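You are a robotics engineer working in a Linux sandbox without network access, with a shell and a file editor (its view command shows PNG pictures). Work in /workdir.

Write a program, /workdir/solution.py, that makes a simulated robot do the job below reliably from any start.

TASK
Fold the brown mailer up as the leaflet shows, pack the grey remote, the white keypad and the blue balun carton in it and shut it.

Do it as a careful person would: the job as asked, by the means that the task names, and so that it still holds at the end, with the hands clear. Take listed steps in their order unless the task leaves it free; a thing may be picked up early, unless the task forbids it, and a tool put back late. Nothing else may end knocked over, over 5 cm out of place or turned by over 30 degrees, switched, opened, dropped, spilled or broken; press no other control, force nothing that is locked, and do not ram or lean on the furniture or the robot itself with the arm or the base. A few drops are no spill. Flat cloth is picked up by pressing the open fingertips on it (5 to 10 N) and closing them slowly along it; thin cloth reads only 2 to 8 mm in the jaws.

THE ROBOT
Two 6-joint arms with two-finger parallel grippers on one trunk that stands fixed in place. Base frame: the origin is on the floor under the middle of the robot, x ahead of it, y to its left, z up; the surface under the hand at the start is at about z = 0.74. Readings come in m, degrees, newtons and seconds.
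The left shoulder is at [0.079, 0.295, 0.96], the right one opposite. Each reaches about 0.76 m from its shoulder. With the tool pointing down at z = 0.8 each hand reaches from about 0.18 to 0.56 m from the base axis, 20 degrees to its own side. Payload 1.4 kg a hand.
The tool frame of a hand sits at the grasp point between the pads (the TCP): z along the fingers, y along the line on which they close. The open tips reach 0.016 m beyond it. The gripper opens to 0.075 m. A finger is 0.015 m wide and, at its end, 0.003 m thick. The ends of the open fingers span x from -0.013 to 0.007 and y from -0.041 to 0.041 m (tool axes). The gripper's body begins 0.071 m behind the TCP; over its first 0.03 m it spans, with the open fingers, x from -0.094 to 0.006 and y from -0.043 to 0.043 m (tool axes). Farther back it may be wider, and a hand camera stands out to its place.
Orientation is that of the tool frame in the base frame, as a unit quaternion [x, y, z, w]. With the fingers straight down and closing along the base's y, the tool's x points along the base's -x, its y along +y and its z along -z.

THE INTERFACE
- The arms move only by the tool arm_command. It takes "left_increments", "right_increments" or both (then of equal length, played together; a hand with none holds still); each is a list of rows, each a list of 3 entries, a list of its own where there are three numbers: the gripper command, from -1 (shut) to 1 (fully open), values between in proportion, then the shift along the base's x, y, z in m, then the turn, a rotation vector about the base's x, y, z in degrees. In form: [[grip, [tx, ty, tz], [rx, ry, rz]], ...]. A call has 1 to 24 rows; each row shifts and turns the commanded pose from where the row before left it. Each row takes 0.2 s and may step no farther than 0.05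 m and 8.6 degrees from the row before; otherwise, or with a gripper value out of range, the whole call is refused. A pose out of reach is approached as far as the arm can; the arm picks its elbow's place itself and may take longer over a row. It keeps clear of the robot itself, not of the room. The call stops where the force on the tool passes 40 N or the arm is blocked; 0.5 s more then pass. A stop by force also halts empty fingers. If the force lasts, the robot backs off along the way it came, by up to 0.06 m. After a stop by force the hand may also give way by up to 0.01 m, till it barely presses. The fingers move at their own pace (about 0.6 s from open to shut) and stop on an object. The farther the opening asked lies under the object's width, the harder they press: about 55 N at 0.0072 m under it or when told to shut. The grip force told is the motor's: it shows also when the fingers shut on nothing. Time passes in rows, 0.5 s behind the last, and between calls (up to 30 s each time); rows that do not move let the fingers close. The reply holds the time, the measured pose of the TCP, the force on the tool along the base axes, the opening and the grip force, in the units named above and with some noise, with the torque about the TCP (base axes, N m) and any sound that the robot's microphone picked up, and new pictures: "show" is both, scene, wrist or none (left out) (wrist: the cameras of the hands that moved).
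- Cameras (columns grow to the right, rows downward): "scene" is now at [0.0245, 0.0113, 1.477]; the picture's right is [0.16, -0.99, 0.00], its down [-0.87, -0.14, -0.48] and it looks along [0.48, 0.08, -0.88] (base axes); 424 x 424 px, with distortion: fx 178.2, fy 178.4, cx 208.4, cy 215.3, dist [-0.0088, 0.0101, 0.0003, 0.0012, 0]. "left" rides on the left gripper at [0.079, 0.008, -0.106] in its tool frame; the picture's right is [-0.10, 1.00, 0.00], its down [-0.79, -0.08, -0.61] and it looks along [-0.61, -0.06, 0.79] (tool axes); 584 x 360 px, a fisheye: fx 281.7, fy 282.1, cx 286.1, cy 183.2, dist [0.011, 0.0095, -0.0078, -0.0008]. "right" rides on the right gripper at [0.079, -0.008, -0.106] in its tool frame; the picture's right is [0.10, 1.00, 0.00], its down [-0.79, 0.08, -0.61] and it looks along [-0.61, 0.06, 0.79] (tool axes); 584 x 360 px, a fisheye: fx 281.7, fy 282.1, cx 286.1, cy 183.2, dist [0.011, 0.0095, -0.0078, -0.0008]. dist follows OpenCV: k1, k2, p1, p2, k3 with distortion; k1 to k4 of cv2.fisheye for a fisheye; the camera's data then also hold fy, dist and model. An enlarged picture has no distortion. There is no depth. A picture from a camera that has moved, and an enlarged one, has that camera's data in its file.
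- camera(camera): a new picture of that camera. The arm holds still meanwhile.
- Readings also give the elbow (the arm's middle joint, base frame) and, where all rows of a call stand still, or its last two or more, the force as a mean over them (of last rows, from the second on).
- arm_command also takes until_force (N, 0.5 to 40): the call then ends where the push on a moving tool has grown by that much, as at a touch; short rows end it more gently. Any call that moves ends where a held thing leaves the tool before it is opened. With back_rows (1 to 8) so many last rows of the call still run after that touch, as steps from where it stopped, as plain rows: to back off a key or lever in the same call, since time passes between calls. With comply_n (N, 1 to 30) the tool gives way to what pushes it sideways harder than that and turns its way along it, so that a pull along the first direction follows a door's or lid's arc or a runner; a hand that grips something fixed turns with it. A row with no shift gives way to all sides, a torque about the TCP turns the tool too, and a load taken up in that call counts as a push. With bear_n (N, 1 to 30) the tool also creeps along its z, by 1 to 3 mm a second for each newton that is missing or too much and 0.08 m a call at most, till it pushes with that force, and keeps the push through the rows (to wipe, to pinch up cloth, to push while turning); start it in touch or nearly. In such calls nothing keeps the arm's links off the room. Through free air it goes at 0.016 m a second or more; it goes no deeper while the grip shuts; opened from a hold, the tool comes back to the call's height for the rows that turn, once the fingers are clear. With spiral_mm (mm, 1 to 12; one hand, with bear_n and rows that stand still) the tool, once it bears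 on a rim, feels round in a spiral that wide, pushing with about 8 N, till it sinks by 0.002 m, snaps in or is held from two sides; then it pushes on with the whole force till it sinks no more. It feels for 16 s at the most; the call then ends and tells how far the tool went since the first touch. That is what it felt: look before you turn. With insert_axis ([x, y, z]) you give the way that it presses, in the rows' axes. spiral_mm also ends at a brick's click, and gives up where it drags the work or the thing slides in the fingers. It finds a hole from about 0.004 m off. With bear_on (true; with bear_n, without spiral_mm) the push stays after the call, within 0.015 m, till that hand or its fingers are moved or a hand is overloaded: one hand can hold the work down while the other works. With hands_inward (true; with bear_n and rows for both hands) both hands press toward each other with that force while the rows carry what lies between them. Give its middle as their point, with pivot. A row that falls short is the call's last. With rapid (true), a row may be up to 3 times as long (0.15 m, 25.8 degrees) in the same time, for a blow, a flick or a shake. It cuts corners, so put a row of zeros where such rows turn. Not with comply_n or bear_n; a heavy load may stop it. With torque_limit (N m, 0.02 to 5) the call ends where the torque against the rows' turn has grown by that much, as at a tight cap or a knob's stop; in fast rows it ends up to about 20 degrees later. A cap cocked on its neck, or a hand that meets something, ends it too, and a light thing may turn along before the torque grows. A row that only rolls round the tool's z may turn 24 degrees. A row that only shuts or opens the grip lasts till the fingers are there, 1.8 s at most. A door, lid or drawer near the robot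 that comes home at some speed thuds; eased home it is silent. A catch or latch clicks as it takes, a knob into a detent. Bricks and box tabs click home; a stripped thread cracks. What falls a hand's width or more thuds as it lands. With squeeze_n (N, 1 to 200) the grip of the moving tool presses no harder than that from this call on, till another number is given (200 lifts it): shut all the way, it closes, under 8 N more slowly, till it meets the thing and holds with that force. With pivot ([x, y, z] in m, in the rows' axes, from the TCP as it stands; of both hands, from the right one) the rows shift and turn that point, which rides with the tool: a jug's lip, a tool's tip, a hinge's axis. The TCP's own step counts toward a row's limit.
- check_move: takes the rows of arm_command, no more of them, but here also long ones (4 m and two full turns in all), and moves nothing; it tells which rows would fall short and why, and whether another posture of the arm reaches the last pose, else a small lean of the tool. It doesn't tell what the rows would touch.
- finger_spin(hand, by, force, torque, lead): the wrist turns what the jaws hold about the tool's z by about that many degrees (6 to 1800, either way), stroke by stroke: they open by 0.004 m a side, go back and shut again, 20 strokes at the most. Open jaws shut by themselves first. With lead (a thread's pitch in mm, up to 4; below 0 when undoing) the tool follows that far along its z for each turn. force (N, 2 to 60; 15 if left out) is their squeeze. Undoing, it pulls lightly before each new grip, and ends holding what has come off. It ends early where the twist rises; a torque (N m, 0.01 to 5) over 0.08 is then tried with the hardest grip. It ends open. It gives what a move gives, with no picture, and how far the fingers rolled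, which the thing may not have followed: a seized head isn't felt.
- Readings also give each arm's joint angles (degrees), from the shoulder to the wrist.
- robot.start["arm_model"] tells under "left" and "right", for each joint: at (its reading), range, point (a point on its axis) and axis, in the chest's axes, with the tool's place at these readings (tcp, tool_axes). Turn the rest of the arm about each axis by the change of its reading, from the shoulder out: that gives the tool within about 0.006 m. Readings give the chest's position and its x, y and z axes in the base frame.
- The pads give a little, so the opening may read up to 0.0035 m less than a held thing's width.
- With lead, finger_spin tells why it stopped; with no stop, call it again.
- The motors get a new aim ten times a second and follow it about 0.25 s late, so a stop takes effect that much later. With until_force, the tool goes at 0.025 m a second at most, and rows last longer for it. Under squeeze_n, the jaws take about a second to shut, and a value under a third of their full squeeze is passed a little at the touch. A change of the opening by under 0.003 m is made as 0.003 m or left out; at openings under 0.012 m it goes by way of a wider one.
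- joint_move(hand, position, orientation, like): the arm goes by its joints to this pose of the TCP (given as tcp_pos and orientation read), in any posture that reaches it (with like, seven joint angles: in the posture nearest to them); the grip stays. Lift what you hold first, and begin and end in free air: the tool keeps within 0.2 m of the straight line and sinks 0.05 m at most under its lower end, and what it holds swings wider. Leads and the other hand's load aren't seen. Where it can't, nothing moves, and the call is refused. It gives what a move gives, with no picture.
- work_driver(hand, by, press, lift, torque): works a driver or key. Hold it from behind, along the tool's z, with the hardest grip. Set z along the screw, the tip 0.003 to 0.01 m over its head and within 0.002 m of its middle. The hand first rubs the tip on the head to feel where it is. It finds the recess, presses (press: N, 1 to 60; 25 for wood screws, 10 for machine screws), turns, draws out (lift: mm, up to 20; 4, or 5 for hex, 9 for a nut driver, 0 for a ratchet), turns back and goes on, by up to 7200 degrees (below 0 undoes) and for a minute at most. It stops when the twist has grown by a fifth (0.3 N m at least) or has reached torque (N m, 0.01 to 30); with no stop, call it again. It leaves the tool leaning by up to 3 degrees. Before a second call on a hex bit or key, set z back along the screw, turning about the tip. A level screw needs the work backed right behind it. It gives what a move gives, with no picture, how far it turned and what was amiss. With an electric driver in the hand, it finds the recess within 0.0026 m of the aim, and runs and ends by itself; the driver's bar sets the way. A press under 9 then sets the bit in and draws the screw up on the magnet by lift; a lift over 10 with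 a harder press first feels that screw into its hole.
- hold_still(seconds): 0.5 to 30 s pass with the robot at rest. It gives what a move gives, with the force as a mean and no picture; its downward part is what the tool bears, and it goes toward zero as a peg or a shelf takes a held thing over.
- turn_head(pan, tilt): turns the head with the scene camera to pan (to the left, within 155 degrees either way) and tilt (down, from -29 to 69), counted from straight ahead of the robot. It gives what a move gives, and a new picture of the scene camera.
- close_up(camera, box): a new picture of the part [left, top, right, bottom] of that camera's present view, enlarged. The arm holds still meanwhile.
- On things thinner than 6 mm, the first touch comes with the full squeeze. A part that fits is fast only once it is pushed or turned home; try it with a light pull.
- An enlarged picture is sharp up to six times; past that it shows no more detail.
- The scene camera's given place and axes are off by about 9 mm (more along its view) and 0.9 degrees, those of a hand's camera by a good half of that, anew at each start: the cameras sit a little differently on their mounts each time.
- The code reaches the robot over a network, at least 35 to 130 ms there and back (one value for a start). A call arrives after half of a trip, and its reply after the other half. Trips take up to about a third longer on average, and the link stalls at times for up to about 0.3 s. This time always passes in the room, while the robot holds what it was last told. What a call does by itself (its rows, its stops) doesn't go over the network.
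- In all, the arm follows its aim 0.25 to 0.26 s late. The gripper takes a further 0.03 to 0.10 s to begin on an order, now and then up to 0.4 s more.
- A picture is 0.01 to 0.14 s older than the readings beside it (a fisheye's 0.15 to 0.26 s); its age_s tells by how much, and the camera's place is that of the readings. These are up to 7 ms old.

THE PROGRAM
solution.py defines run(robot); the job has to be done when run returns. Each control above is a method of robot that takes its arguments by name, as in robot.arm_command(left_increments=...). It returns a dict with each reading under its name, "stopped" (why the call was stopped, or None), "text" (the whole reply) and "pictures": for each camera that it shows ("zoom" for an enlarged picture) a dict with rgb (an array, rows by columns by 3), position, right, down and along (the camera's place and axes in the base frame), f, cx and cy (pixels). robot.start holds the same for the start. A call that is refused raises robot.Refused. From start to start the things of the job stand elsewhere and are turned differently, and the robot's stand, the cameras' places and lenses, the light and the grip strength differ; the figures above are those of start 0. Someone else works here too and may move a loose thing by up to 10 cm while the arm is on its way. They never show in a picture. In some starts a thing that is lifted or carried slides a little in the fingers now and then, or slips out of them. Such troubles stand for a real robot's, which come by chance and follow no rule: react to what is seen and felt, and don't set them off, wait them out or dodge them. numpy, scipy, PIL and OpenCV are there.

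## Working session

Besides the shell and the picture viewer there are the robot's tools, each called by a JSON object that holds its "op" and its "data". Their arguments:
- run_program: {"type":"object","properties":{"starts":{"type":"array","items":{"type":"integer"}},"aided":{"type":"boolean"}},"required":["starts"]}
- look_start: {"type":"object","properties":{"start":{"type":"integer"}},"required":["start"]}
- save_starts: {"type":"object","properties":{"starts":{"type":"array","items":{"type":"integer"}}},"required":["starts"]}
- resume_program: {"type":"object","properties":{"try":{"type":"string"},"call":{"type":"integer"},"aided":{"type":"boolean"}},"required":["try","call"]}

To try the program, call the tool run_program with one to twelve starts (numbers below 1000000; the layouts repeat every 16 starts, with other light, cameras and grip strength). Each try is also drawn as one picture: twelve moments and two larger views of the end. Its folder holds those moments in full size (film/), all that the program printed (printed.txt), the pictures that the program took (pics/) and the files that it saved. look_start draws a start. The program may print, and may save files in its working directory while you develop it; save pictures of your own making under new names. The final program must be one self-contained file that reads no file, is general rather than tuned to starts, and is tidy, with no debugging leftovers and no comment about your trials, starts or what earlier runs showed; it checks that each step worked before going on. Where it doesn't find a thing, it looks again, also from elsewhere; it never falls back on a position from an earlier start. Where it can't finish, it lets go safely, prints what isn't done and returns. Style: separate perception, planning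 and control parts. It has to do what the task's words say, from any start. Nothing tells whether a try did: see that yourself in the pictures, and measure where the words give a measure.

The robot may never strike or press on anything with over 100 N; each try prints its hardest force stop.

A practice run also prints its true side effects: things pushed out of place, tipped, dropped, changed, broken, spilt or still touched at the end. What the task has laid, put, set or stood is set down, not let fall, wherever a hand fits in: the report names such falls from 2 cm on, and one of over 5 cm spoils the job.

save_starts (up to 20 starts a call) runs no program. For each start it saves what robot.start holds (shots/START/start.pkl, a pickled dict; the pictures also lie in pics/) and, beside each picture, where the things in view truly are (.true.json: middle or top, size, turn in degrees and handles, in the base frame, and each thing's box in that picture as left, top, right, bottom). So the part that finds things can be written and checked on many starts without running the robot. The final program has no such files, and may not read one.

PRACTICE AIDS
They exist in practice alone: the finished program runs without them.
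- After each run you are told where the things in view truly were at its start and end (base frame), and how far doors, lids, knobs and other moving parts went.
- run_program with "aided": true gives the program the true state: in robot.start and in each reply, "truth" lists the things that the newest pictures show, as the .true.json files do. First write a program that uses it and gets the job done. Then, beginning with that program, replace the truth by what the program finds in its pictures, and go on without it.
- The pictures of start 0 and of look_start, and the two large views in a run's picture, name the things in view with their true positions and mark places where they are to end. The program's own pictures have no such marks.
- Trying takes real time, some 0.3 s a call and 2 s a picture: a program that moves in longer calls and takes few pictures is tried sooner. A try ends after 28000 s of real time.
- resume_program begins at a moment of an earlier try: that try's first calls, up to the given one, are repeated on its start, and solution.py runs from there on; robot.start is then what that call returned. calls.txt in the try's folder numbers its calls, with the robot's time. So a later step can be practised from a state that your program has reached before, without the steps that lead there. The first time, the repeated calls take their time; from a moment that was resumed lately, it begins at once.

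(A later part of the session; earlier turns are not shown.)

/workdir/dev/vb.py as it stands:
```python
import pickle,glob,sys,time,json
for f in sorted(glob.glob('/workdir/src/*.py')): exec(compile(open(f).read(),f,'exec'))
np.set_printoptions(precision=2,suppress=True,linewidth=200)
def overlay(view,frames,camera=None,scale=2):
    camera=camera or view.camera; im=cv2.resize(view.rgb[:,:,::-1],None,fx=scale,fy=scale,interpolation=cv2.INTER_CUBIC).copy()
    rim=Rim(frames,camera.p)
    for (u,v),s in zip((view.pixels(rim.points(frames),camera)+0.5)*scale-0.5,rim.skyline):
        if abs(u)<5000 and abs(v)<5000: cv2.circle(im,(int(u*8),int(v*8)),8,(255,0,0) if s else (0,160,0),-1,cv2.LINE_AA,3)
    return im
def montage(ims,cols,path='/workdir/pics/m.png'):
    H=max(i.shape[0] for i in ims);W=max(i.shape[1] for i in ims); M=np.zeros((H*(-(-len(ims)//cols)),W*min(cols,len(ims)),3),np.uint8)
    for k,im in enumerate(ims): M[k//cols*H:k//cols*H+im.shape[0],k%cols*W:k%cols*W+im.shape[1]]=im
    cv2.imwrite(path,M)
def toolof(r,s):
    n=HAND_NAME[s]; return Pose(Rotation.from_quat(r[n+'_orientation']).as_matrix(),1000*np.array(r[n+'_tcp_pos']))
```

```bash
cd /workdir; cat src/c5_eyes.py src/d3_fold_poses.py
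```

```text
# ---------------------------------------------------------------------------
# Perception: what is known of the scene
# ---------------------------------------------------------------------------

WHOLE_TABLE = np.array([(300, 540, TABLE_Z), (300, -640, TABLE_Z), (800, 0, TABLE_Z)])


class Eyes:
    """Takes the pictures and keeps what they last showed of the mailer, the items and the table."""

    def __init__(self, robot, arms):
        self.robot, self.arms = robot, arms
        self.mounts = {s: arms.read_tool(s).inverse() @ given_camera(robot.start['pictures'][HAND_NAME[s]]) for s in SIDES}
        self.head, self.correction, self.lid_is_shut = None, Pose(), False
        self.place, self.folds, self.set_folds = None, dict.fromkeys(FOLD_NAMES, 0.0), {}
        self.items, self.plan, self.free, self.fence = {}, None, None, None

    def turn_head(self, pan=0, tilt=60):
        self.head = View(self.robot.turn_head(pan=pan, tilt=tilt)['pictures']['scene'])

    def _balls(self, side, margin):
        return arm_balls(side, self.arms.tool(side), self.arms.gap(side)) + (0, 0, 0, margin)

    def scene_view(self, points, margin):
        """An enlarged picture of the head's camera that takes in these points and a margin round them."""
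        camera, size = self.head.camera @ self.correction, self.head.light.shape[0]
        pixels = self.head.pixels(points, camera)
        half = np.ptp(pixels, axis=0).max() / 2 + margin * self.head.focus[0] / norm(points.mean(0) - camera.p)
        half = np.clip(half, size / 13, size / 2 - 1)
        middle = np.clip((pixels.min(0) + pixels.max(0)) / 2, half, size - 1 - half)
        picture = self.robot.close_up(camera='scene', box=[int(v) for v in (*(middle - half), *(middle + half))])['pictures']['zoom']
        return View(picture, given_camera(picture) @ self.correction, np.vstack([self._balls(s, 8) for s in SIDES]))

    def hand_view(self, side):
        self.arms.wait(1.0)
        picture = self.robot.camera(camera=HAND_NAME[side])['pictures'][HAND_NAME[side]]
        return View(picture, self.arms.tool(side) @ self.mounts[side], self._balls(side, -3)[:2 * len(FINGER_BALLS)])

    def find_blank(self):
        place = find_blank(self.scene_view(WHOLE_TABLE, 0))
        if place is None:
            raise Setback('the flat mailer is not to be seen')
        self.place = place
        self.look()

    def look(self, *outcomes, loose=None):
        """Fits the mailer to a new picture. Outcomes are folds that may have come about; loose ones have a range."""
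        guesses = [{**self.folds, **outcome, **self.set_folds} for outcome in outcomes or [{}]]
        corners = np.vstack([mailer_corners(self.place, folds) for folds in guesses])
        swaying = 'lid' if 'back' in self.set_folds else 'back'
        if self.folds['back'] > 8 and guesses[0]['lid'] < 45:
            loose = {swaying: (guesses[0][swaying] - 12, guesses[0][swaying] + 12), **(loose or {})}
        for far in (False, True):
            view = self.scene_view(corners, 150 if far else 40)
            place, folds, quality = Tracker(view).fit(self.place, guesses, loose or {}, far)
            if quality > 0.62:
                self.place, self.folds = flat_pose(*place.p[:2], place.yaw), {**folds, **self.set_folds}
                return view
        raise Setback('the mailer does not look as it should')

    def look_at_lid(self):
        """From above, a shut lid and one that has come up a little have much the same outline, so its edge is sought too."""
        edge = lid_angle(self.look({'lid': 90.0, 'tuck': 88.0}), self.place) or 0
        self.lid_is_shut = edge > 87
        if self.lid_is_shut:
            self.folds['lid'] = 90.0
        else:
            self.look({'lid': 55.0, 'tuck': 58.0}, {'lid': 50.0, 'tuck': 85.0}, {'lid': 33.0, 'tuck': 75.0}, {'lid': np.clip(edge, 65, 80), 'tuck': 88.0})

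    def settle_folds(self, folds):
        """Notes folds that are locked from now on."""
        self.set_folds.update(folds)
        self.folds.update(folds)

    def calibrate(self, sightings):
        """Works out the errors of arms and cameras from the hands' views (side, read tool, view) of the flat blank."""
        for side in SIDES:
            self.mounts[side] = locate_mount([view for s, _, view in sightings if s == side], self.mounts[side])
        matched = []
        for side, tool, view in sightings:
            view.camera = self.arms.errors[side].true(tool) @ self.mounts[side]
            matched.append((side, tool, view, locate_camera(view, self.place)[1]))
        before, view = self.place, self.look()
        if norm(self.place.p - before.p) > 3 or abs(wrap(self.place.yaw - before.yaw)) > 1:
            raise Setback('the mailer was moved while the hands looked at it')
        errors, place, misfit = fit_arms(matched, self.mounts, self.place)
        if misfit > 1.0:
            raise Setback('the pictures of the hands do not agree')
        self.correction = self.correction @ view.camera.inverse() @ locate_camera(view, place)[0]
        self.place = place
        return errors

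    def _note_item(self, item, place):
        """Keeps an item's place, unless there is none or it lies within the folded mailer."""
        local = place and self.place.inverse()(place.p[None])
        if place is None or self.set_folds and (np.abs(local[0, :2]) < (HALF_WIDTH, HALF_DEPTH + 30)).all():
            return False
        on_blank = self.folds['front'] < 20 and on_card(local)
        self.items[item] = flat_pose(*place.p[:2], place.yaw, TABLE_Z + CARD * on_blank)
        return True

    def find_items(self, items):
        """Looks over the whole table for these items, and then closely at each. Gives the view of the table."""
        view = self.scene_view(WHOLE_TABLE, 0)
        for item in items:
            self.items.pop(item, None)
            for near, least in zip(rough_places(view, item), (0.62, 0.73, 0.73)):
                if self._note_item(item, find_item(self.scene_view(near[None], 150), item, near, least)):
                    break
        return view

    def survey(self):
        self.plan, self.free = free_table(self.find_items(ITEMS), self.items)
        self.fence = fence_points(self.plan, self.free)

    def front_edge(self):
        """How far ahead the table's top begins."""
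        return np.median(self.plan.xy[self.free.argmax(0), 0, 0][self.free.any(0)])

    def item_below(self, side, item, least=0.52):
        """Looks with a hand's camera for an item near where it was seen."""
        return self._note_item(item, find_item(self.hand_view(side), item, self.items[item].p, least))

    def item_in_sight(self, side, item):
        """Looks for an item all over the picture of a hand's camera."""
        view = self.hand_view(side)
        return any(self._note_item(item, find_item(view, item, near, least)) for near, least in zip(rough_places(view, item), (0.7, 0.75)))

    def look_inside(self):
        return contents(self.look(), self.place)

    def obstacles(self):
        points = [mailer_points(self.place, self.folds)]
        points += [place(footprint(item) + ITEM_HEIGHT * UP) for item, place in self.items.items()]
        return np.vstack(points + [self.fence])


# ---------------------------------------------------------------------------
# Planning: the hands' poses at the mailer. They are given for the right hand; the left one's are their mirror images.
# A force (N) is what the finger is to press with: the soft arm is aimed that much beyond the card.
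# ---------------------------------------------------------------------------

def leaned(R, to_front, to_right):
    return turn((0, to_right, 0)) @ turn((to_front, 0, 0)) @ R


def blended(first, second, share):
    return turn(np.clip(share, 0, 1) * turn_vector(second @ first.T)) @ first


HOLDS = {'back panel': ((15, 92), 60, leaned(pointing(150, 0), 0, 25), 26),
         'floor, clear of the front': ((45, 18), 60, leaned(pointing(110, 0), 0, 15), 28),
         'floor, clear of the lid': ((30, -8), 110, leaned(pointing(180, 0), 10, 8), 24),
         'side flap': ((178, -8), 90, leaned(pointing(90, 0), 25, 18), 24)}
BESIDE_WING = 172
ROLL_PATH = [(150, 100, 45, 69, 20), (105, 110, 45, 69, 20), (75, 104, 45, 69, 20), (53, 84, 45, 65, 20), (50, 66, 26, 55, 25),
             (54, 46, 12, 46, 30), (62, 26, -4, 41, 35), (70, 21, -12, 39, 38), (76, 21, -10, 32, 40), (81, 21, -7, 25, 40),
             (86, 21, -4, 17, 40), (89, 21, 0, 12, 40)]


class Poses:
    def __init__(self, side, place, folds):
        self.side, self.place, self.folds = side, place, folds
        self.mirror = vec(side, 1, 1)
        self.lid = panel_frames(place, folds)['lid']

    def tip(self, jaw):
        return vec(0, jaw * self.side, TIP)

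    def where(self, tool, jaw=0.0, frame=None):
        """The place of a fingertip, in the terms of at()."""
        return self.mirror * (frame or self.place).inverse()(tool(self.tip(jaw)))

    def at(self, point, R, jaw=0.0, force=None, frame=None):
        """The pose that puts the tip of the finger that stands at jaw on the tool's y on a point."""
        frame, R = frame or self.place, self.mirror[:, None] * R * (1, self.side, 1)
        tool = frame @ Pose(R, self.mirror * point - R @ self.tip(jaw))
        return tool if force is None else leaning(self.side, tool, frame.R @ (self.mirror * force), self.tip(jaw))

    def peel(self, point, tilt, force=None):
        """One of the open fingers against the front edge of the blank."""
        return self.at(point, leaned(pointing(90, tilt, -90), 0, 8), OPEN / 2, force)

    def front(self, angle, radius=47, force=0, rise=0, x=72):
        """Opening and pose with one finger under the front wall and the other over it."""
        gap = np.interp(angle, (60, 148), (55, 35))
        R = blended(pointing(105, 50, -90), leaned(pointing(90, 0, -90), np.interp(angle, (70, 148), (20, 0)), 20), (angle - 10) / 60)
        push = spoke(-angle)
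        point = vec(x, -HALF_DEPTH, 1.5 + rise) + radius * spoke(90 - angle) - 2 * push
        return gap, self.at(point, R, gap / 2, force * push)

    def under_floor(self, angle, force=0):
        """The same finger as it lifts front and floor about the back crease."""
        point = vec(62, HALF_DEPTH, 0) + 145 * spoke(90 - angle)
        return self.at(point, pointing(105, 50, -90), 27.5, force * spoke(-angle))

    def under_lid(self, angle, force=0, x=68, lower=0):
        """The open fingers round the lid's edge while the back wall rises."""
        push, z = spoke(angle), pointing(180 - np.interp(angle, (16, 60, 100), (12, -5, -12)), 60)[:, 2]
        y = unit(push - z * (push @ z))
        below = max(2, z @ push / z[0] * (87 - x)) + lower
        point = vec(x, HALF_DEPTH, 0) + 122 * spoke(angle - 90) - below * push
        return self.at(point, np.column_stack([np.cross(y, z), y, z]), -30, force * push)

    def behind_lid(self, angle, force=0, x=72, off=0):
        """The shut fingers behind the lid while the back wall is bent on past upright."""
        azimuth, tilt, behind = (np.interp(angle, (55, 75, 100, 145), values)
                                 for values in ((199, 203, 205, 200), (58, 55, 50, 45), (9, 6, 5, 5)))
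        radius = np.interp(angle, (75, 120), (118, 80))
        point = vec(x, HALF_DEPTH, 0) + radius * spoke(angle - 90) - (behind + off) * spoke(angle)
        return self.at(point, pointing(azimuth, tilt, 90), force=force * spoke(angle))

    def behind_wing(self, angle, force=0, x=122, off=6):
        """The shut fingers behind the flat wing, to set the back wall upright."""
        point = vec(x, HALF_DEPTH, 0) + 135 * spoke(angle - 90) - off * spoke(angle)
        return self.at(point, pointing(170, 45), force=force * spoke(angle))

    def front_wall(self, angle=89, rise=0, x=35):
        """The fingers astride the front wall."""
        R = leaned(pointing(180, 38), 90 - angle, 0)
        return self.at(vec(x, -HALF_DEPTH, 1.5) + (36 + rise) * spoke(90 - angle) + TIP * R[:, 2], R)

    def tipped(self, angle):
        """The mailer's place when this hand rolls it onto its own side's edge, so that the other side lifts."""
        edge = Pose(None, (self.side * HALF_WIDTH, 0, 0))
        return self.place @ edge @ Pose(turn((0, self.side * angle, 0))) @ edge.inverse()

    def ear(self, wall, angle, force=0, radius=36, off=6):
        """The shut fingers behind the ear of the front or back wall."""
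        end, upright, height = (1, 86, 20) if wall == 'back' else (-1, 88, 28)
        up, inward, right = vec(0, end * cos(upright), sin(upright)), vec(0, -end * sin(upright), cos(upright)), vec(1, 0, 0)
        push = inward * cos(angle) - right * sin(angle)
        point = vec(94.8, end * HALF_DEPTH, 1.5) + height * up + radius * (right * cos(angle) + inward * sin(angle)) - off * push
        if wall == 'back':
            R = pointing(np.interp(angle, (0, 60, 100, 148), (190, 160, 132, 120)), np.interp(angle, (0, 148), (50, 40)), 90)
        else:
            R = leaned(pointing(15, 0), np.interp(angle, (0, 90, 148), (20, 5, -8)), 20)
        return self.at(point, R, force=force * push)

    def flap(self, x, z, to_right=50, force=None):
        """The shut fingers at the side flap."""
        return self.at(vec(x, -12, z), leaned(pointing(90, 0), 20, to_right), force=force)

    def outer_wall(self, angle, force=3):
        push = vec(-sin(angle), 0, cos(angle))
        return self.flap(HALF_WIDTH + 52 * cos(angle) + 4 * sin(angle), 1.5 + 52 * sin(angle) - 3 * cos(angle), force=force * push)

    def roll(self, x, z, to_right, gap, to_front, force=None):
        """Opening and pose with the inner finger on the side flap, to roll it over the ears."""
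        point = vec(x, np.interp(to_front, (20, 40, 50), (-12, 20, 32)), z)
        return gap, self.at(point, leaned(pointing(90, 0), to_front, to_right), gap / 2, force)

    def packing(self, z, x=0, y=6):
        """The hand with an item lengthwise over the mailer; it leans away from the upright lid."""
        R = leaned(pointing(180, 0), 14, 0)
        return self.at(vec(x, y, z) + TIP * R[:, 2], R)

    def lid_edge(self, x, along, inward, gap, slant, out=0, force=None):
        """Opening and pose with the fingers in the lid's plane, astride it; along and inward count from its hinge."""
        z, across = vec(-sin(slant), -cos(slant), 0), vec(cos(slant), -sin(slant), 0)
        point = vec(x, 123.4 + along, 1.5 + inward) - out * z
        return gap, self.at(point, np.column_stack([across, np.cross(z, across), z]), gap / 2, force, self.lid)

    def tuck(self, angle, force):
        push = spoke(angle)
        _, along, inward = 48 * spoke(angle - 90) - 2 * push
        return self.lid_edge(25, LID_LENGTH + along, inward, 56, 50, force=force * push)

    def wing(self, angle, force=0, radius=35, off=5):
        """The shut fingers behind the lid's wing."""
        lid, push = self.place.inverse() @ self.lid, vec(-sin(angle), 0, cos(angle))
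        point = vec(87.1, 178.4, 1.5) + radius * vec(cos(angle), 0, sin(angle)) - off * push
        R = pointing(np.interp(angle, (0, 60, 100, 170), (185, 168, 150, 128)), np.interp(angle, (0, 100, 170), (55, 64, 70)), 90)
        return self.at(lid(point), R, force=force * lid.R @ push)

    def lid_corner(self, angle, down=0, forward=0, gap=18, rise=0, behind=0, to_front=None):
        """Opening and pose with the fingers astride the corner of lid and tuck, as the lid comes down."""
        to_front = np.interp(angle, (0, 55, 68, 90), (-12, 12, 12, -6)) if to_front is None else to_front
        from_corner = 17 * sin(90 - to_front + angle - 68) / sin(68)
        point = LID_HINGE + (5, behind + 1.5, rise + 2) + (110.5 - from_corner) * spoke(angle) + 1.5 * spoke(angle - 90)
        R = leaned(pointing(180, 35), to_front, 0)
        return gap, self.at(point, R, np.sign(R[1, 1]) * gap / 2, vec(0, -forward, -down))

    def on_lid(self, angle, force=0, down=0, along=62, off=3):
        """The shut fingers on the outside of the lid."""
        point = LID_HINGE + along * spoke(angle) + off * spoke(angle - 90)
        R = leaned(pointing(180, 30), np.interp(angle, (30, 90), (-5, 5)), 0)
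        return self.at(point, R, force=force * spoke(angle + 90) - down * UP)

    def on_tuck(self, lid, tuck, force=0, off=3):
        """The shut fingers on the outside of the tuck."""
        point = LID_HINGE + LID_LENGTH * spoke(lid) + 40 * spoke(lid + tuck) + off * spoke(lid + tuck - 90)
        return self.at(point, pointing(140, 55, 90), force=force * spoke(lid + tuck + 90))


def back_in_reach(place, fence):
    """Whether the arms can fold the back wall with the mailer at place."""
    (x, y), _, R, _ = HOLDS['side flap']
    behind, beside = (Poses(-1, place, {}).behind_lid(43, x=x, off=10) for x in (72, BESIDE_WING))
    margin = min(joint_margin(-1, behind), joint_margin(-1, beside), joint_margin(1, Poses(1, place, {}).at(vec(x, y, 0), R)))
    room = ball_gaps(arm_balls(-1, beside), np.column_stack([fence, np.zeros(len(fence))])).min()
    return margin > 10 and room > 15 and norm(place.p - BACK_PLACE.p) < 50


def back_place(fence):
    """Where to put the mailer for that."""
    places = [BACK_PLACE.shifted((0, -shift, 0)) for shift in (0, 12, 24, 36)]
    return next((place for place in places if back_in_reach(place.shifted((0, 10, 0)), fence)), places[-1])
```

```bash
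cd /workdir; cat dev/s.py dev/lk.py dev/tr.py dev/wrap.py dev/rec.py; grep -n "" runs/109_start93/log.txt | awk '/\[shut/{f=1} f' | cut -c1-220 | head -150
```

```text
import sys,glob,re
pat=sys.argv[1] if len(sys.argv)>1 else sorted(glob.glob('/workdir/runs/*'))[-1].split('/')[-1][:3]
for d in sorted(glob.glob('/workdir/runs/%s*'%pat),key=lambda d:int(d.split('start')[-1])):
    try: t=open(d+'/log.txt').read().splitlines()
    except OSError: continue
    out=[];blocks=[]
    for l in t:
        if l.startswith('-- '): blocks.append([l])
        elif blocks: blocks[-1].append(l)
    for b in blocks:
        acts=[l.split()[1] for l in b if l.startswith('> ')]; rep={a:acts.count(a) for a in acts if acts.count(a)>(2 if a=='press' else 1) and a not in('pinch_wall','shift_mailer')}
        sb=[l.split('SETBACK')[1][:60] if 'SETBACK' in l else l[15:90] for l in b if 'SETBACK' in l or (l.startswith('PRINT') and not any('SETBACK' in m for m in b))]
        qs=[float(x) for l in b for x in re.findall(r' q(\d\.\d+)',l)]; es=[max(abs(float(x)),abs(float(y))) for l in b if 'look' in l for x,y in re.findall(r'err (-?\d+),(-?\d+)',l)]
        ro=[int(y)-int(x) for l in b if 'roll_side' in l for x,y in re.findall(r'#(\d+)-(\d+)',l)]
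        fs=[l[7:60] for l in b if 'STOP' in l and 'held thing' not in l]; miss=[l.split()[1] for l in b if l.startswith('  item') and 'None' in l]
        s=' '.join(['%s*%d'%kv for kv in rep.items()]+['!'+x.strip() for x in sb+fs]+(['q%.2f'%min(qs)] if qs and min(qs)<0.7 else [])+(['e%d'%max(es)] if es and max(es)>4 else [])+['roll%d'%x for x in ro if x>30]+(['miss%d'%len(miss)] if miss else []))
        if s: out.append('[%s: %s]'%(b[0][3:].replace(' out of the way',' stow').replace('the ',''),s))
    print(d.split('/')[-1],' '.join(out),'=>',t[-1][:100] if not t[-1].startswith('>') else t[-2][:100]) if t else 0
exec(open('/workdir/dev/vb.py').read())
def short(n): return n if isinstance(n,str) else {'front ear':'fear','back ear':'bear'}.get(n[0],n[0])+'RL'[n[1]<0]
def rundir(n): return sorted(glob.glob('/workdir/runs/%s*'%n))[0]
def looks(n): return pickle.load(open(rundir(n)+'/looks.pkl','rb'))
def recs(n): return pickle.load(open(rundir(n)+'/rec.pkl','rb'))
def viewof(L):
    rgb=cv2.imdecode(L['png'],1); R,p=L['cam']
    v=View(dict(rgb=rgb,f=L['f'][0],fy=L['f'][1],cx=L['c'][0],cy=L['c'][1]),Pose(R,p))
    v.hidden=np.unpackbits(L['hidden'])[:rgb.shape[0]*rgb.shape[1]].reshape(rgb.shape[:2])>0; v.card_redness[v.hidden]=np.nan
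    return v
def state(n,k):
    import base64,zlib
    src=open('/workdir/dev/wrap.py').read(); g=globals(); g['R_']=None; exec(src[src.index('def _load'):src.index('def _save')],g)
    return _load(pickle.loads(zlib.decompress(base64.b64decode(open(rundir(n)+'/state_%d.b64'%k).read()))),{})
if __name__=='__main__' and len(sys.argv)>2 and sys.argv[0].endswith('lk.py'):
    ims=[]
    for a in sys.argv[1:]:
        if '_' in a: run_=a; continue
        L=[L for L in looks(run_) if L['n']==int(a.rstrip('r'))][0]; v=viewof(L); R,p,f,q=L['out']
        ims.append(v.rgb[:,:,::-1].copy() if a[-1]=='r' else overlay(v,panel_frames(Pose(R,p),f),scale=1))
    montage(ims,3)
exec(open('/workdir/dev/lk.py').read().split("if __name__")[0])
np.set_printoptions(precision=0,suppress=True,linewidth=200)
def trace(run_,side,a,b,frame='floor',jaw=1,keys=()):
    ks=sorted(int(f.split('_')[-1][:-4]) for f in glob.glob(rundir(run_)+'/state_*.b64')); k,job,G,*_=state(run_,max([k for k in ks if k<=a and k>0] or [ks[-1]]))
    L=[L for L in looks(run_) if L['n']<=a]; P,f=(Pose(*L[-1]['out'][:2]),L[-1]['out'][2]) if L else (job.eyes.place,job.eyes.folds)
    for c in recs(run_):
        if a<=c['n']<=b and 'left_tcp_pos' in c['r']:
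            rd=c['r']; n=HAND_NAME[side]; T=job.arms.errors[side].true(toolof(rd,side)); g=1000*rd[n+'_finger_gap']; po=Poses(side,P,f)
            t=c['box']; bx='' if not t else 'box %.0f %.0f %.0f'%(1000*t['centre'][0],1000*t['centre'][1],t['yaw'])+(' tilt%d'%t['tilt'] if t['tilt']>1 else '')
            print(c['n'],c['name'][:4],po.where(T,jaw*g/2,panel_frames(P,f)[frame]),'gap%.0f'%g,'F',P.R.T@rd[n+'_ft_force']*(side,1,1),' '.join('%s%s%.0f'%(k,'=' if k in c['fresh'] else '?',c['ang'].get(k,np.nan)) for k in keys),bx,(rd['stopped'] or '')[11:45],rd.get('heard',''))
if __name__=='__main__' and sys.argv[0].endswith('tr.py'):
    a=sys.argv; trace(a[1],int(a[2]),int(a[3]),int(a[4]),a[5],int(a[6]),a[7:])
import traceback as _tb, base64 as _b64, zlib as _zl, time as _time
def _short(n): return n if isinstance(n,str) else {'front ear':'fear','back ear':'bear'}.get(n[0],n[0])+'RL'[n[1]<0]
_TN={'remote':'grey remote','keypad':'white keypad','balun carton':'blue balun carton'}
def _fmt(a):
    if isinstance(a,Pose): return '(%.0f,%.0f,%.0f)'%(a.p[0],a.p[1],a.yaw)
    if isinstance(a,float): return '%.0f'%a
    return '' if isinstance(a,(dict,list)) else str(a)
def _moved(c,name):
    f=getattr(c,name)
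    def g(self,*a,**k):
        n0=R_.n
        try: out=f(self,*a,**k)
        except Setback as e: dbg('>',name,*map(_fmt,a),'#%d-%d'%(n0,R_.n),'SETBACK',str(e)[:110]); raise
        if R_.n>n0: dbg('>',name,*map(_fmt,a),'#%d-%d t%.0f'%(n0,R_.n,R_.t),_fmt(out) if isinstance(out,(bool,np.bool_)) else '')
        return out
    setattr(c,name,g)
for _n in [n for n in vars(Hands) if n[0]!='_' and n not in ('poses','room','go','rest','release','stand_aside','carry')]: _moved(Hands,_n)
_fit=Tracker.fit; _LOOKS=[]
def _fit2(self,place,guesses,ranges,far=False):
    P,f,q=_fit(self,place,guesses,ranges,far); t=R_.truth.get('brown mailer'); s=''
    names=[k for k in FOLD_NAMES if k in ranges or any(abs(g[k]-f[k])>6 for g in guesses) or (_short(k) in R_.fresh and abs(R_.ang[_short(k)]-f[k])>7)]
    if t:
        T=R_.box()
        if 'gauge' in _G and _G['gauge'] is not None: e=(_G['gauge']@T).inverse()@P; s='err %.0f,%.0f,%.1f'%(e.p[0],e.p[1],e.yaw)+(' tilt%d'%t['tilt'] if t['tilt']>1 else '')
    dbg('  look #%d'%R_.n,'FAR' if far else '',_fmt(P),'q%.2f'%q,s,' '.join('%s=%.0f'%(_short(k),f[k])+('/%.0f%s'%(R_.ang[_short(k)],'' if _short(k) in R_.fresh else '?') if _short(k) in R_.ang else '') for k in names))
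    v=self.view; _LOOKS.append(dict(n=R_.n,png=cv2.imencode('.png',v.rgb)[1],cam=(v.camera.R,v.camera.p),f=v.focus,c=v.centre,hidden=np.packbits(v.hidden),place=(place.R,place.p),guesses=guesses,ranges=ranges,far=far,out=(P.R,P.p,f,q),
        truth=t and _G.get('gauge') and ((_G['gauge']@T).R,(_G['gauge']@T).p),ang=dict(R_.ang),fresh=set(R_.fresh)))
    return P,f,q
Tracker.fit=_fit2; _G={}
_cal=Eyes.calibrate
def _cal2(self,s):
    out=_cal(self,s)
    if R_.truth: _G['gauge']=self.place@R_.box().inverse(); dbg('gauge',self.place.p-R_.box().p,_G['gauge'].yaw)
    return out
Eyes.calibrate=_cal2
_note=Eyes._note_item
def _note2(self,item,place):
    t=R_.truth.get(_TN[item]); s=''
    if t and place and _G.get('gauge'): T=_G['gauge']@flat_pose(1000*t['centre'][0],1000*t['centre'][1],t['yaw']+90); e=T.inverse()@place; s='err %.0f,%.0f,%.0f'%(e.p[0],e.p[1],wrap(e.yaw,180))
    if t and _G.get('gauge') is None: s=''
    old=self.__dict__.setdefault('_said',{}).get(item)
    if not place or not old or norm(old.p-place.p)>3: dbg('  item #%d'%R_.n,item,_fmt(place),s)
    self._said[item]=place
    return _note(self,item,place)
Eyes._note_item=_note2
_li=Eyes.look_inside
def _li2(self):
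    o=_li(self); dbg('  inside',[int(v) for v in o.values()]); return o
Eyes.look_inside=_li2
class _P(_pickle.Pickler):
    def persistent_id(s,o): return 'robot' if o is R_ else None
    def reducer_override(s,o):
        return (_make,(type(o).__name__,),o.__dict__) if type(o).__name__ in _CLS else NotImplemented
_CLS=('Pose','Arms','Eyes','Hands','Job','View','Plan','ArmErrors')
def _dump(o):
    if o is R_: return ('@robot',)
    if type(o).__name__ in _CLS:
        if id(o) in _seen: return ('@ref',id(o))
        _seen.add(id(o)); d=dict(o.__dict__)
        if isinstance(o,View): d={k:(np.zeros(v.shape[:2],bool) if k=='light' else v) for k,v in d.items() if k in('camera','focus','centre','fisheye','distortion','light')}
        if isinstance(o,Plan): d={k:(np.zeros(v.shape,bool) if k=='light' else v) for k,v in d.items() if k in('low','cell','xy','height','light')}
        if isinstance(o,Arms): d['reading']={k:v for k,v in d['reading'].items() if k not in('pictures','truth','text','arm_model')}
        return ('@obj',type(o).__name__,id(o),_dump(d))
    if isinstance(o,dict): return {k:_dump(v) for k,v in o.items()}
    if isinstance(o,(list,tuple)): return type(o)(_dump(v) for v in o)
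    return o
def _load(o,memo):
    if isinstance(o,tuple) and o and isinstance(o[0],str) and o[0][:1]=='@':
        if o[0]=='@robot': return R_
        if o[0]=='@ref': return memo[o[1]]
        x=memo[o[2]]=object.__new__(globals()[o[1]]); x.__dict__.update(_load(o[3],memo)); return x
    if isinstance(o,dict): return {k:_load(v,memo) for k,v in o.items()}
    if isinstance(o,(list,tuple)): return type(o)(_load(v,memo) for v in o)
    return o
def _save(job,k):
    global _seen; _seen=set()
    open('state_%d.b64'%R_.n,'wb').write(_b64.b64encode(_zl.compress(_pickle.dumps(_dump((k,job,_G,R_.n,R_.truth,R_.ang))))))
_insist=Job.insist
def _insist2(self,what,done,*a,**k):
    if not done(): _save(self,_G['k']); dbg('--',what,'#%d'%R_.n)
    return _insist(self,what,done,*a,**k)
Job.insist=_insist2
_print=print
def print(*a): dbg('PRINT',*a)
def run(robot):
    global R_,r,A
    R_=r=Rec(robot,STATE is None); k=0; t0=_time.process_time()
    try:
        if STATE:
            k,job,g,R_.n,tr,an=_load(_pickle.loads(_zl.decompress(_b64.b64decode(STATE))),{}); _G.update(g); R_.truth={**tr,**R_.truth}; R_.ang={**an,**R_.ang}
        else: job=Job(R_)
        A=job.arms
        if 'body' in globals(): return body(job)
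        for i,(name,step) in list(enumerate(job.steps()))[k:UPTO]:
            _G['k']=i; step()
        _save(job,UPTO); dbg('DONE #%d t%.0f cpu%.0f'%(R_.n,R_.t,_time.process_time()-t0)); _print('DONE')
    except Unfinished as e: dbg('UNFINISHED',e); _print('UNFINISHED',e); job.hands.withdraw()
    except Exception: dbg(_tb.format_exc()[-900:]); _print('CRASH')
    finally: R_.save(); _pickle.dump(_LOOKS,open('looks.pkl','wb'))


import pickle as _pickle
np.set_printoptions(precision=1, suppress=True, linewidth=200)
_LOG = open('log.txt', 'w')
def dbg(*a):
    _LOG.write(' '.join(('%.1f' % x) if isinstance(x, float) else str(x) for x in a) + '\n'); _LOG.flush()
_NAMES = {'front wall': 'front', 'back wall': 'back', 'lid': 'lid', 'tuck flap': 'tuck'}
for _s, _k in (('right', 'R'), ('left', 'L')):
    _NAMES.update({_s + ' front ear': 'fear' + _k, _s + ' back ear': 'bear' + _k, _s + ' outer wall': 'outer' + _k, _s + ' wall top': 'top' + _k, _s + ' inner wall': 'inner' + _k, _s + ' lid wing': 'wing' + _k})
class Rec:
    """dev wrapper: keeps truth, logs stops and saves a record of calls"""
    def __init__(s, robot, fresh=True):
        s._r = robot; s.Refused = robot.Refused; s.truth = {}; s.ang = {}; s.calls = []; s.n = 0; s.t = 0; s.fresh = set()
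        s.start = dict(robot.start); s._take('start', {}, robot.start)
    def _take(s, name, kw, r):
        s.t = r.get('time_s', s.t)
        if r.get('truth'): s.fresh = set()
        for t in r.get('truth', []) or []:
            n = t['name'].replace('brown mailer ', ''); s.truth[n] = t
            if 'now' in t: s.ang[_NAMES.get(n, n)] = t['now']; s.fresh.add(_NAMES.get(n, n))
        if r.get('stopped') and 'until_force' not in kw: dbg('  STOP', s.n, r['stopped'][:90])
        for k, v in r.items():
            if k not in ('text', 'stopped') and (isinstance(v, str) or 'sound' in k) and 'times' not in k and 'stopped in' not in k and 'so far' not in k and k not in ('taken', 'stops so far') and s.__dict__.setdefault('notes', []).append(k) is None and (s.notes.count(k) < 4 or k == 'heard'): dbg('  NOTE', s.n, k, ':', str(v)[:150])
        s.calls.append(dict(n=s.n, name=name, kw=kw, ang=dict(s.ang), fresh=set(s.fresh), box=s.truth.get('brown mailer'),
                            r={k: v for k, v in r.items() if k not in ('pictures', 'text', 'truth', 'arm_model')}, pics=list(r.get('pictures', {}) or {}),
                            items={k: v for k, v in s.truth.items() if k in ('grey remote', 'white keypad', 'blue balun carton')}))
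    def __getattr__(s, name):
        f = getattr(s._r, name)
        def call(**kw):
            r = f(**kw); s.n += 1; s._take(name, kw, r); return r
        return call
    def save(s): _pickle.dump(s.calls, open('rec.pkl', 'wb'))
    def box(s):
        t = s.truth['brown mailer']; B = flat_pose(1000 * t['centre'][0], 1000 * t['centre'][1], t['yaw'])
        return B @ Pose(None, (0, -56.5 * (1 - cos(t['tilt'])), 0))
    def show(s, tag=''):
        t = s.truth.get('brown mailer')
        if t: dbg(tag, '#%d t%.0f' % (s.n, s.t), ' '.join('%s%s=%.0f' % (k, '' if k in s.fresh else '?', v) for k, v in s.ang.items() if abs(v) > 0.9), '| box', int(t['centre'][0] * 1000), int(t['centre'][1] * 1000), t['yaw'], ('tilt %s' % t['tilt']) if t['tilt'] else '')
    def zoom(s, X, half_mm):
        if 'scene' not in s.__dict__: s.scene = s.camera(camera='scene')['pictures']['scene']
        p = s.scene; d = np.array(X) / 1000 - p['position']; z = d @ p['along']
        u, v, h = p['cx'] + p['f'] * (d @ p['right']) / z, p['cy'] + p['f'] * (d @ p['down']) / z, p['f'] * half_mm / 1000 / z
        return s.close_up(camera='scene', box=[int(u - h), int(v - h), int(u + h), int(v + h)])
def side_angles(s, tag=''):
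    k='RL'[s<0]; dbg(tag,'#%d'%r.n,'outer',r.ang['outer'+k],'top',r.ang['top'+k],'inner',r.ang['inner'+k],'sum',r.ang['outer'+k]+r.ang['top'+k]+r.ang['inner'+k],'gap',A.gap(s),'F',r.box().R.T@A.force(s),A.reading.get('heard',''))
```

```bash
cd /workdir; cat src/c4_tracker.py src/e_control.py src/b_model.py
```

```text
# ---------------------------------------------------------------------------
# Perception: the place and the folds of the mailer
# ---------------------------------------------------------------------------

FOLD_NAMES = PANEL_NAMES[1:]


class Tracker:
    """Fits the mailer to a picture: by colour against the table, and by the dark lines of its edges against itself."""

    def __init__(self, view):
        self.view = view
        closed = cv2.morphologyEx(view.light, cv2.MORPH_CLOSE, cv2.getStructuringElement(cv2.MORPH_ELLIPSE, (9, 9)))
        slope = np.hypot(*np.gradient(view.light))
        lines = cv2.GaussianBlur(closed - view.light + 1.5 * slope, (0, 0), 1.0)
        self.lines = np.where(view.hidden, np.float32(np.nan), lines)

    def _colour_step(self, points, across, width):
        inside, outside = (sample(self.view.card_redness, self.view.pixels(points + k * width * across)) for k in (-1, 1))
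        return ramp(inside - outside, 0.03, 0.09)

    def evidence(self, place, folds):
        """How far the picture bears out each visible piece of edge, from 0 to 1, and the weights of the pieces."""
        frames = panel_frames(place, folds)
        rim = Rim(frames, self.view.camera.p)
        points = rim.points(frames)
        line = np.max([sample(self.lines, self.view.pixels(points - k * rim.across)) for k in (0, 2)], 0)
        borne = np.where(rim.skyline, self._colour_step(points, rim.across, 3.5), ramp(line, 0.05, np.where(rim.cut, 0.3, 0.15)))
        return np.nan_to_num(borne), rim.length * np.isfinite(borne) * np.where(rim.skyline | rim.cut, 1, 0.5)

    def score(self, place, folds):
        borne, weights = self.evidence(place, folds)
        return (borne - 0.45) @ weights

    def search(self, place, folds, stride, count):
        """The shift and turn on the table that lays the outline best on the picture."""
        frames = panel_frames(place, folds)
        rim = Rim(frames, self.view.camera.p)
        some = np.flatnonzero(rim.skyline)[::2]
        points, across = rim.points(frames)[some] - place.p, rim.across[some]
        steps = np.arange(-count, count + 1) * stride
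        shifts = np.array([(x, y, 0) for x in steps for y in steps])
        fits = []
        for R in (turn_z(a / 3) for a in steps):
            borne = self._colour_step(points @ R.T + place.p + shifts[:, None], across @ R.T, 0.8 * stride)
            total = np.nansum(borne - 0.3, 1)
            fits.append((total.max(), Pose(R @ place.R, place.p + shifts[total.argmax()])))
        return max(fits, key=lambda fit: fit[0])[1]

    def scan(self, place, folds, name, low, high):
        """The angle of one fold that the picture bears out best; where it shows nothing, the present one."""
        angles = np.r_[folds[name], np.arange(low, high + 1, 4.0)]
        return angles[np.argmax([self.score(place, {**folds, name: a}) - 0.02 * abs(a - folds[name]) for a in angles])]

    def refine(self, place, folds, reach):
        view, frames = self.view, panel_frames(place, folds)
        rim = Rim(frames, view.camera.p)
        pixels, normals = view.normals(rim.points(frames), rim.across)
        scale = view.focus[0] / norm(place.p - view.camera.p)
        offsets, strength = find_edges(view.card_redness, pixels, normals, reach * scale, 0.012)
        steps = np.arange(-reach - 1.5, reach - 1.4, 0.5) * scale
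        profile = np.nan_to_num(sample(self.lines, pixels[:, None] + steps[:, None] * normals[:, None]))
        peak = profile.argmax(1)
        lined = (profile.max(1) > 0.12) & (peak > 0) & (peak < len(steps) - 1) & rim.cut
        weights = rim.length * np.where(rim.skyline, strength > 0, 0.6 * lined) / scale
        edges = pixels + np.where(rim.skyline, offsets, steps[peak] + 1.5 * scale)[:, None] * normals

        def unpack(x):
            return nudged(place, x[:6]), {name: folds[name] + change for name, change in zip(FOLD_NAMES, x[6:])}

        def residuals(x):
            return weights * rows_dot(view.pixels(rim.points(panel_frames(*unpack(x)))) - edges, normals)

        level = np.r_[0, 0, TABLE_Z - place.p[2], turn_vector(place.R.T @ turn_z(place.yaw))[:2], np.zeros(1 + len(FOLD_NAMES))]
        spread = np.r_[5, 5, 0.1, 0.15, 0.15, 2, np.full(len(FOLD_NAMES), 1.5)]
        return unpack(solve(residuals, level, spread, soft=reach / 3, start=np.zeros(len(level)))[0])

    def fit(self, place, guesses, ranges, far=False):
        """Place, folds and the share of edges that the picture bears out, from the best of some guessed sets of folds.
        The folds named in ranges may lie anywhere in them. A fold can pass for a shift, so either is tried first."""
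        def scanned(at, folds):
            for name, (low, high) in ranges.items():
                folds = {**folds, name: self.scan(at, folds, name, low, high)}
            return folds

        fits = []
        for guess in guesses + [scanned(place, guesses[0])] * bool(ranges and not far):
            at = self.search(place, guess, 8, 15) if far else place
            at, folds = self.search(at, guess, 4, 6), guess
            for reach in (7, 4):
                at, folds = self.refine(*self.refine(at, scanned(at, folds), reach), 3)
            borne, weights = self.evidence(at, folds)
            fits.append((at, {**guess, **{name: folds[name] for name in ranges}}, borne @ weights / max(weights.sum(), 30)))
        return max(fits, key=lambda fit: fit[2])


def lid_angle(view, place):
    """Of a lid that is shut or nearly so: the angle at which its bright face ends toward the front, or None."""
    angles = np.arange(62.0, 104.0)
    edges = np.array([[LID_HINGE + (x, 0, 0) + LID_LENGTH * spoke(a) + CARD / 2 * spoke(a - 90) for x in range(-70, 71, 4)] for a in angles])
    light = np.percentile(sample(view.light, view.pixels(place(edges))), 65, axis=1)
    darker = np.flatnonzero(light < np.maximum.accumulate(light) - 0.18)
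    return angles[darker[0]] if len(darker) else None


# ---------------------------------------------------------------------------
# Control
# ---------------------------------------------------------------------------

ROW_TIME, ROWS_PER_CALL, ROW_TURN = 0.2, 24, 7.2
FAST, SLOW, CREEP = 200.0, 60.0, 25.0
FRICTION_LAG = vec(0.05, 0.22, 0.15, 0.57, 0.45, 0.47)
ARM_SAG = 2.0 * UP


class Arms:
    """Drives both arms to true poses: it allows for their calibration, their sag and their joints' friction."""

    def __init__(self, robot):
        self.robot = robot
        self.reading = robot.start
        self.errors = {s: ArmErrors(s) for s in SIDES}
        self.lead = {s: np.zeros(6) for s in SIDES}
        self.opening = {s: self.gap(s) if self.gap(s) > 4 else 0.0 for s in SIDES}
        self.aim, self.sent, self.clicks = {}, {}, 0
        for side in SIDES:
            self.take_stock(side)

    def read_tool(self, side):
        name = HAND_NAME[side]
        return Pose(Rotation.from_quat(self.reading[name + '_orientation']).as_matrix(),
                    1000 * np.array(self.reading[name + '_tcp_pos']))

    def tool(self, side):
        return self.errors[side].true(self.read_tool(side))

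    def gap(self, side):
        return 1000 * self.reading[HAND_NAME[side] + '_finger_gap']

    def force(self, side):
        return np.array(self.reading[HAND_NAME[side] + '_ft_force'])

    def wait(self, seconds):
        self._note(self.robot.hold_still(seconds=seconds))

    def _note(self, reading):
        self.reading = reading
        self.clicks += 'click' in reading.get('heard', '')

    def _command(self, side, read):
        return bent(side, read, lambda q: self.lead[side]).shifted(ARM_SAG)

    def take_stock(self, side):
        """Works out from a resting, free hand what it was last told."""
        self.aim[side], self.sent[side] = self.tool(side), self._command(side, self.read_tool(side))

    def _steps(self, side, path, speed):
        """Pose and opening for each row of a path of poses; a plain number in it sets the opening from there on."""
        steps, at, opening = [], self.aim[side], self.opening[side]
        for item in path:
            if isinstance(item, Pose):
                steps, at = steps + [(pose, opening) for pose in between(side, at, item, speed * ROW_TIME, ROW_TURN)], item
            else:
                opening = float(item)
        return steps if isinstance(path[-1], Pose) else steps + [(at, opening)]

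    def _row(self, side, pose, opening):
        shift = swing = np.zeros(3)
        if pose is not self.aim[side]:
            before, after = self.errors[side].read(self.aim[side]), self.errors[side].read(pose)
            travel = joints_for(side, after) - joints_for(side, before)
            self.lead[side] = np.clip(self.lead[side] + 3 * travel, -FRICTION_LAG, FRICTION_LAG)
            last, command = self.sent[side], self._command(side, after)
            shift, swing = command.p - last.p, turn_vector(command.R @ last.R.T)
            shift, swing = shift / max(1, norm(shift) / 49.5), swing / max(1, norm(swing) / 8.5)
            self.aim[side], self.sent[side] = pose, Pose(turn(swing) @ last.R, last.p + shift)
        self.opening[side] = opening
        return [min(1.0, 2 * opening / OPEN - 1), (shift / 1000).tolist(), swing.tolist()]

    def move_both(self, paths, speed=FAST, holding=False, **options):
        """Plays a path for each hand. False where a touch that was asked for ended it; any other stop is a setback.
        Card that slides off a finger is no reason to stop, unless the hand is holding something."""
        steps = {s: self._steps(s, path, speed) for s, path in paths.items()}
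        length, done = max(len(own) for own in steps.values()), 0
        steps = {s: own + own[-1:] * (length - len(own)) for s, own in steps.items()}
        while done < length:
            rows = {HAND_NAME[s] + '_increments': [self._row(s, *step) for step in own[done:done + ROWS_PER_CALL]]
                    for s, own in steps.items()}
            self._note(self.robot.arm_command(show='none', **rows, **options))
            stop = self.reading['stopped']
            for side in steps:
                if stop or any(key.startswith(HAND_NAME[side] + ' hand out of reach') for key in self.reading):
                    self.aim[side], self.sent[side] = self.tool(side), self.read_tool(side)
            if not stop:
                done += ROWS_PER_CALL
                continue
            slip = re.search(r'row (\d+).*left the tool', stop)
            if 'until_force' in options and not slip:
                return False
            if holding or not slip:
                raise Setback(stop)
            done += max(1, min(int(slip.group(1)), length - done - 1))
        return True

    def move(self, side, *path, speed=FAST, **options):
        return self.move_both({side: path}, speed, **options)

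    def follow(self, side, *path, speed=SLOW, **options):
        return self.move_both({side: path}, speed, **options)

    def shift(self, side, offset, **options):
        return self.follow(side, self.aim[side].shifted(offset), **options)

    def settle(self, side, tolerance=1.5, tries=2):
        """Corrects a free hand until it rests where it aims."""
        goal = self.aim[side]
        for _ in range(tries):
            self.wait(0.5)
            if norm(goal.p - self.tool(side).p) < tolerance:
                return
            self.take_stock(side)
            self.follow(side, goal)

    def touch(self, side, height, force=9, **options):
        """Lowers the hand onto what is expected so far below it. Gives the height that was left, or None where it met nothing.
        The joints' friction can pass for a touch, so an early one counts only when it comes again."""
        level, goal = self.aim[side].p[2] - height, self.aim[side].shifted(-(height + 16) * UP)
        for _ in range(5):
            before = self.tool(side).p[2]
            if self.follow(side, goal, speed=CREEP, until_force=force, **options):
                return None
            if self.tool(side).p[2] < level + 5 or self.tool(side).p[2] > before - 1.5:
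                break
        return self.tool(side).p[2] - level


# ---------------------------------------------------------------------------
# The mailer. Its frame lies on the table under the middle of its floor: x to the right, y toward the lid.
# Every panel is given where it lies in the flat blank; a fold is 0 when flat and 90 when the mailer is shut.
# ---------------------------------------------------------------------------

CARD = 3.0
HALF_WIDTH, HALF_DEPTH = 98.3, 56.5
LID_HINGE, LID_LENGTH = vec(0, 56.5, 68.4), 109.4


def spoke(angle):
    """A direction in the mailer's y-z plane: up at 0, toward the front at 90."""
    return vec(0, -sin(angle), cos(angle))


def arc(x, y, radius, angles):
    return [(x + radius * cos(a), y + radius * sin(a)) for a in angles]


def mirrored(points):
    return [(-x, y) for x, y in reversed(points)]


def make_panels():
    """name: (parent, point on the crease, axis of the fold, anticlockwise outline)."""
    middle = {
        'floor': (None, 0, [(98.3, -56.5), (98.3, 56.5)]),
        'front': ('floor', -56.5, arc(0, -123, 11, (80, 50, 25, 0)) + [(94.8, -123), (94.8, -56.5)]),
        'back': ('floor', 56.5, [(94.8, 56.5), (94.8, 123.4)]),
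        'lid': ('back', 123.4, [(87.1, 123.4), (87.1, 232.8)]),
        'tuck': ('lid', 232.8, [(82.3, 232.8)] + arc(62.3, 273.8, 20, (0, 22, 45, 68, 90)))}
    right = {
        'front ear': ('front', 94.8, [(94.8, -121), (121, -120), (146.5, -107), (146.5, -63), (143, -59.5), (94.8, -59.5)]),
        'back ear': ('back', 94.8, [(94.8, 59.5), (143, 59.5), (146.5, 63), (146.5, 107), (121, 120), (94.8, 121)]),
        'wing': ('lid', 87.1, [(87.1, 126.5), (100, 128.5), (113, 135.5), (128, 151), (144.5, 174), (144.5, 208), (87.1, 227)]),
        'outer': ('floor', 98.3, [(98.3, -57.5), (165.3, -57.5), (165.3, 57.5), (98.3, 57.5)]),
        'top': ('outer', 165.3, [(165.3, -53.6), (172.2, -53.6), (172.2, 53.6), (165.3, 53.6)]),
        'inner': ('top', 172.2, [(172.2, -53.6), (237, -50.7), (237, 50.7), (172.2, 53.6)])}
    panels = {name: (parent, vec(0, y, CARD / 2), vec(np.sign(y), 0, 0), np.array(half + mirrored(half)))
              for name, (parent, y, half) in middle.items()}
    for side in SIDES:
        for name, (parent, x, outline) in right.items():
            panels[name, side] = ((parent, side) if parent in right else parent, vec(side * x, 0, CARD / 2), vec(0, -side, 0),
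                                  np.array(outline if side > 0 else mirrored(outline)))
    return panels


PANELS = make_panels()


def panel_frames(place, folds):
    """Where each panel is when the floor lies at place and the creases are folded so far."""
    frames = {}
    for name, (parent, crease, axis, _) in PANELS.items():
        if parent is None:
            frames[name] = place
        else:
            R = turn(axis * folds.get(name, 0.0))
            frames[name] = frames[parent] @ Pose(R, crease - R @ crease)
    return frames


def mailer_corners(place, folds):
    return np.vstack([frame(np.column_stack([outline, np.full(len(outline), CARD / 2)]))
                      for frame, (_, _, _, outline) in zip(panel_frames(place, folds).values(), PANELS.values())])


def blank_outlines(place):
    return [place(np.column_stack([outline, np.zeros(len(outline))])) for _, _, _, outline in PANELS.values()]


# ---------------------------------------------------------------------------
# The items, in the order of packing, with their length and width
# ---------------------------------------------------------------------------

ITEMS = {'remote': (118.0, 42.0), 'keypad': (88.0, 42.0), 'balun carton': (76.0, 50.0)}
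ITEM_HEIGHT = 16.0


def item_corners(item):
    return np.array([(1, 1, 0), (-1, 1, 0), (-1, -1, 0), (1, -1, 0)]) * (*ITEMS[item], 0) / 2
```

```bash
cd /workdir; grep -n "^-- " runs/109_start93/log.txt | tail -8; awk '/^-- the tuck/{f=1} f' runs/109_start93/log.txt | cut -c1-200
```

```text
84:-- the remote packed #352
96:-- the keypad packed #408
110:-- the balun carton packed #462
115:-- the tuck folded #490
120:-- the left wing folded #517
127:-- the right wing folded #548
133:-- the lid folded #574
137:-- shut #587
-- the tuck folded #490
> pinch_lid -1 #490-497 t898 
  look #498  (389,-4,-88) q1.00 err -1,1,0.9 lid=6/4
> fold_tuck 1 #498-512 t925 
  look #517  (392,-7,-88) q0.99 err -1,-0,0.9 lid=6/3? tuck=76/78?
-- the left wing folded #517
> pinch_wall 1 #517-524 t949 
  look #525  (392,-8,-88) q0.98 err -1,0,1.0 lid=6/3
> fold_wing -1 #525-535 t968 
  look #537  (401,-9,-89) q1.00 err -1,1,1.1 lid=-5/-15? wingL=59/59?
> fold_wing -1 #537-546 t992 
  look #548  (397,-9,-88) q0.99 err -2,-0,0.5 lid=-4/-10? wingL=96/95?
-- the right wing folded #548
  look #552  (397,-9,-89) q0.99 err -2,0,0.4 front=89/89? lid=-2/-4?
> pinch_wall -1 #552-559 t1016 
  look #560  (395,-9,-88) q0.99 err -2,0,1.0 lid=-2/-4?
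> fold_wing 1 #560-569 t1034 
  look #571  (400,-9,-88) q1.00 err -1,3,0.9 lid=1/-7? wingR=97/97?
-- the lid folded #574
  look #575  (397,-9,-88) q1.00 err -1,0,1.0 lid=-0/-1?
> break_lid 1 #575-585 t1071 
  look #587  (414,-12,-88) q0.94 err -1,1,0.4 lid=33/34?
-- shut #587
> shut 1 #587-605 t1115 
  look #608  (405,-26,-94) q0.99 err -1,1,0.3 tuck=88/62
  look #609  (406,-25,-94) q0.89 err -2,1,0.3 lid=65/54? tuck=88/62
> shut 1 #609-631 t1165 
  look #634  (432,-24,-91) q0.32 err -4,-27,0.9 tuck=88/78
  look #635 FAR (462,-28,-91) q0.99 err -1,2,1.0 tuck=88/78
  look #636  (462,-27,-91) q0.97 err -2,2,0.9 lid=55/52? tuck=58/78
> shut 1 #636-658 t1216 
  look #661  (488,-38,-99) q0.94 err -0,1,0.8 tuck=88/48
  look #662  (489,-36,-99) q0.93 err -3,2,0.9 lid=55/62? tuck=58/48
> shut 1 #662-683 t1264 
  look #686  (514,-48,-104) q0.93 err 1,0,0.2 lid=90/55 tuck=88/44
DONE #686 t1271 cpu107
```

```bash
cd /workdir; python3 dev/lk.py 109_start93 587r 608r 634r 661r 686r 686 && ls runs/109_start93/ runs/109_start93/film
```

```text
runs/109_start93/:
calls.txt
film
film.png
log.txt
looks.pkl
pics
printed.txt
rec.pkl
solution.py
state_0.b64
state_140.b64
state_159.b64
state_180.b64
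state_200.b64
state_208.b64
state_229.b64
state_240.b64
state_253.b64
state_290.b64
state_314.b64
state_342.b64
state_352.b64
state_408.b64
state_462.b64
state_47.b64
state_490.b64
state_517.b64
state_54.b64
state_548.b64
state_574.b64
state_587.b64
state_686.b64
state_97.b64

runs/109_start93/film:
00_0s.png
01_33s.png
02_81s.png
03_118s.png
04_169s.png
05_293s.png
06_420s.png
07_663s.png
08_775s.png
09_905s.png
10_1114s.png
11_1271s.png
```

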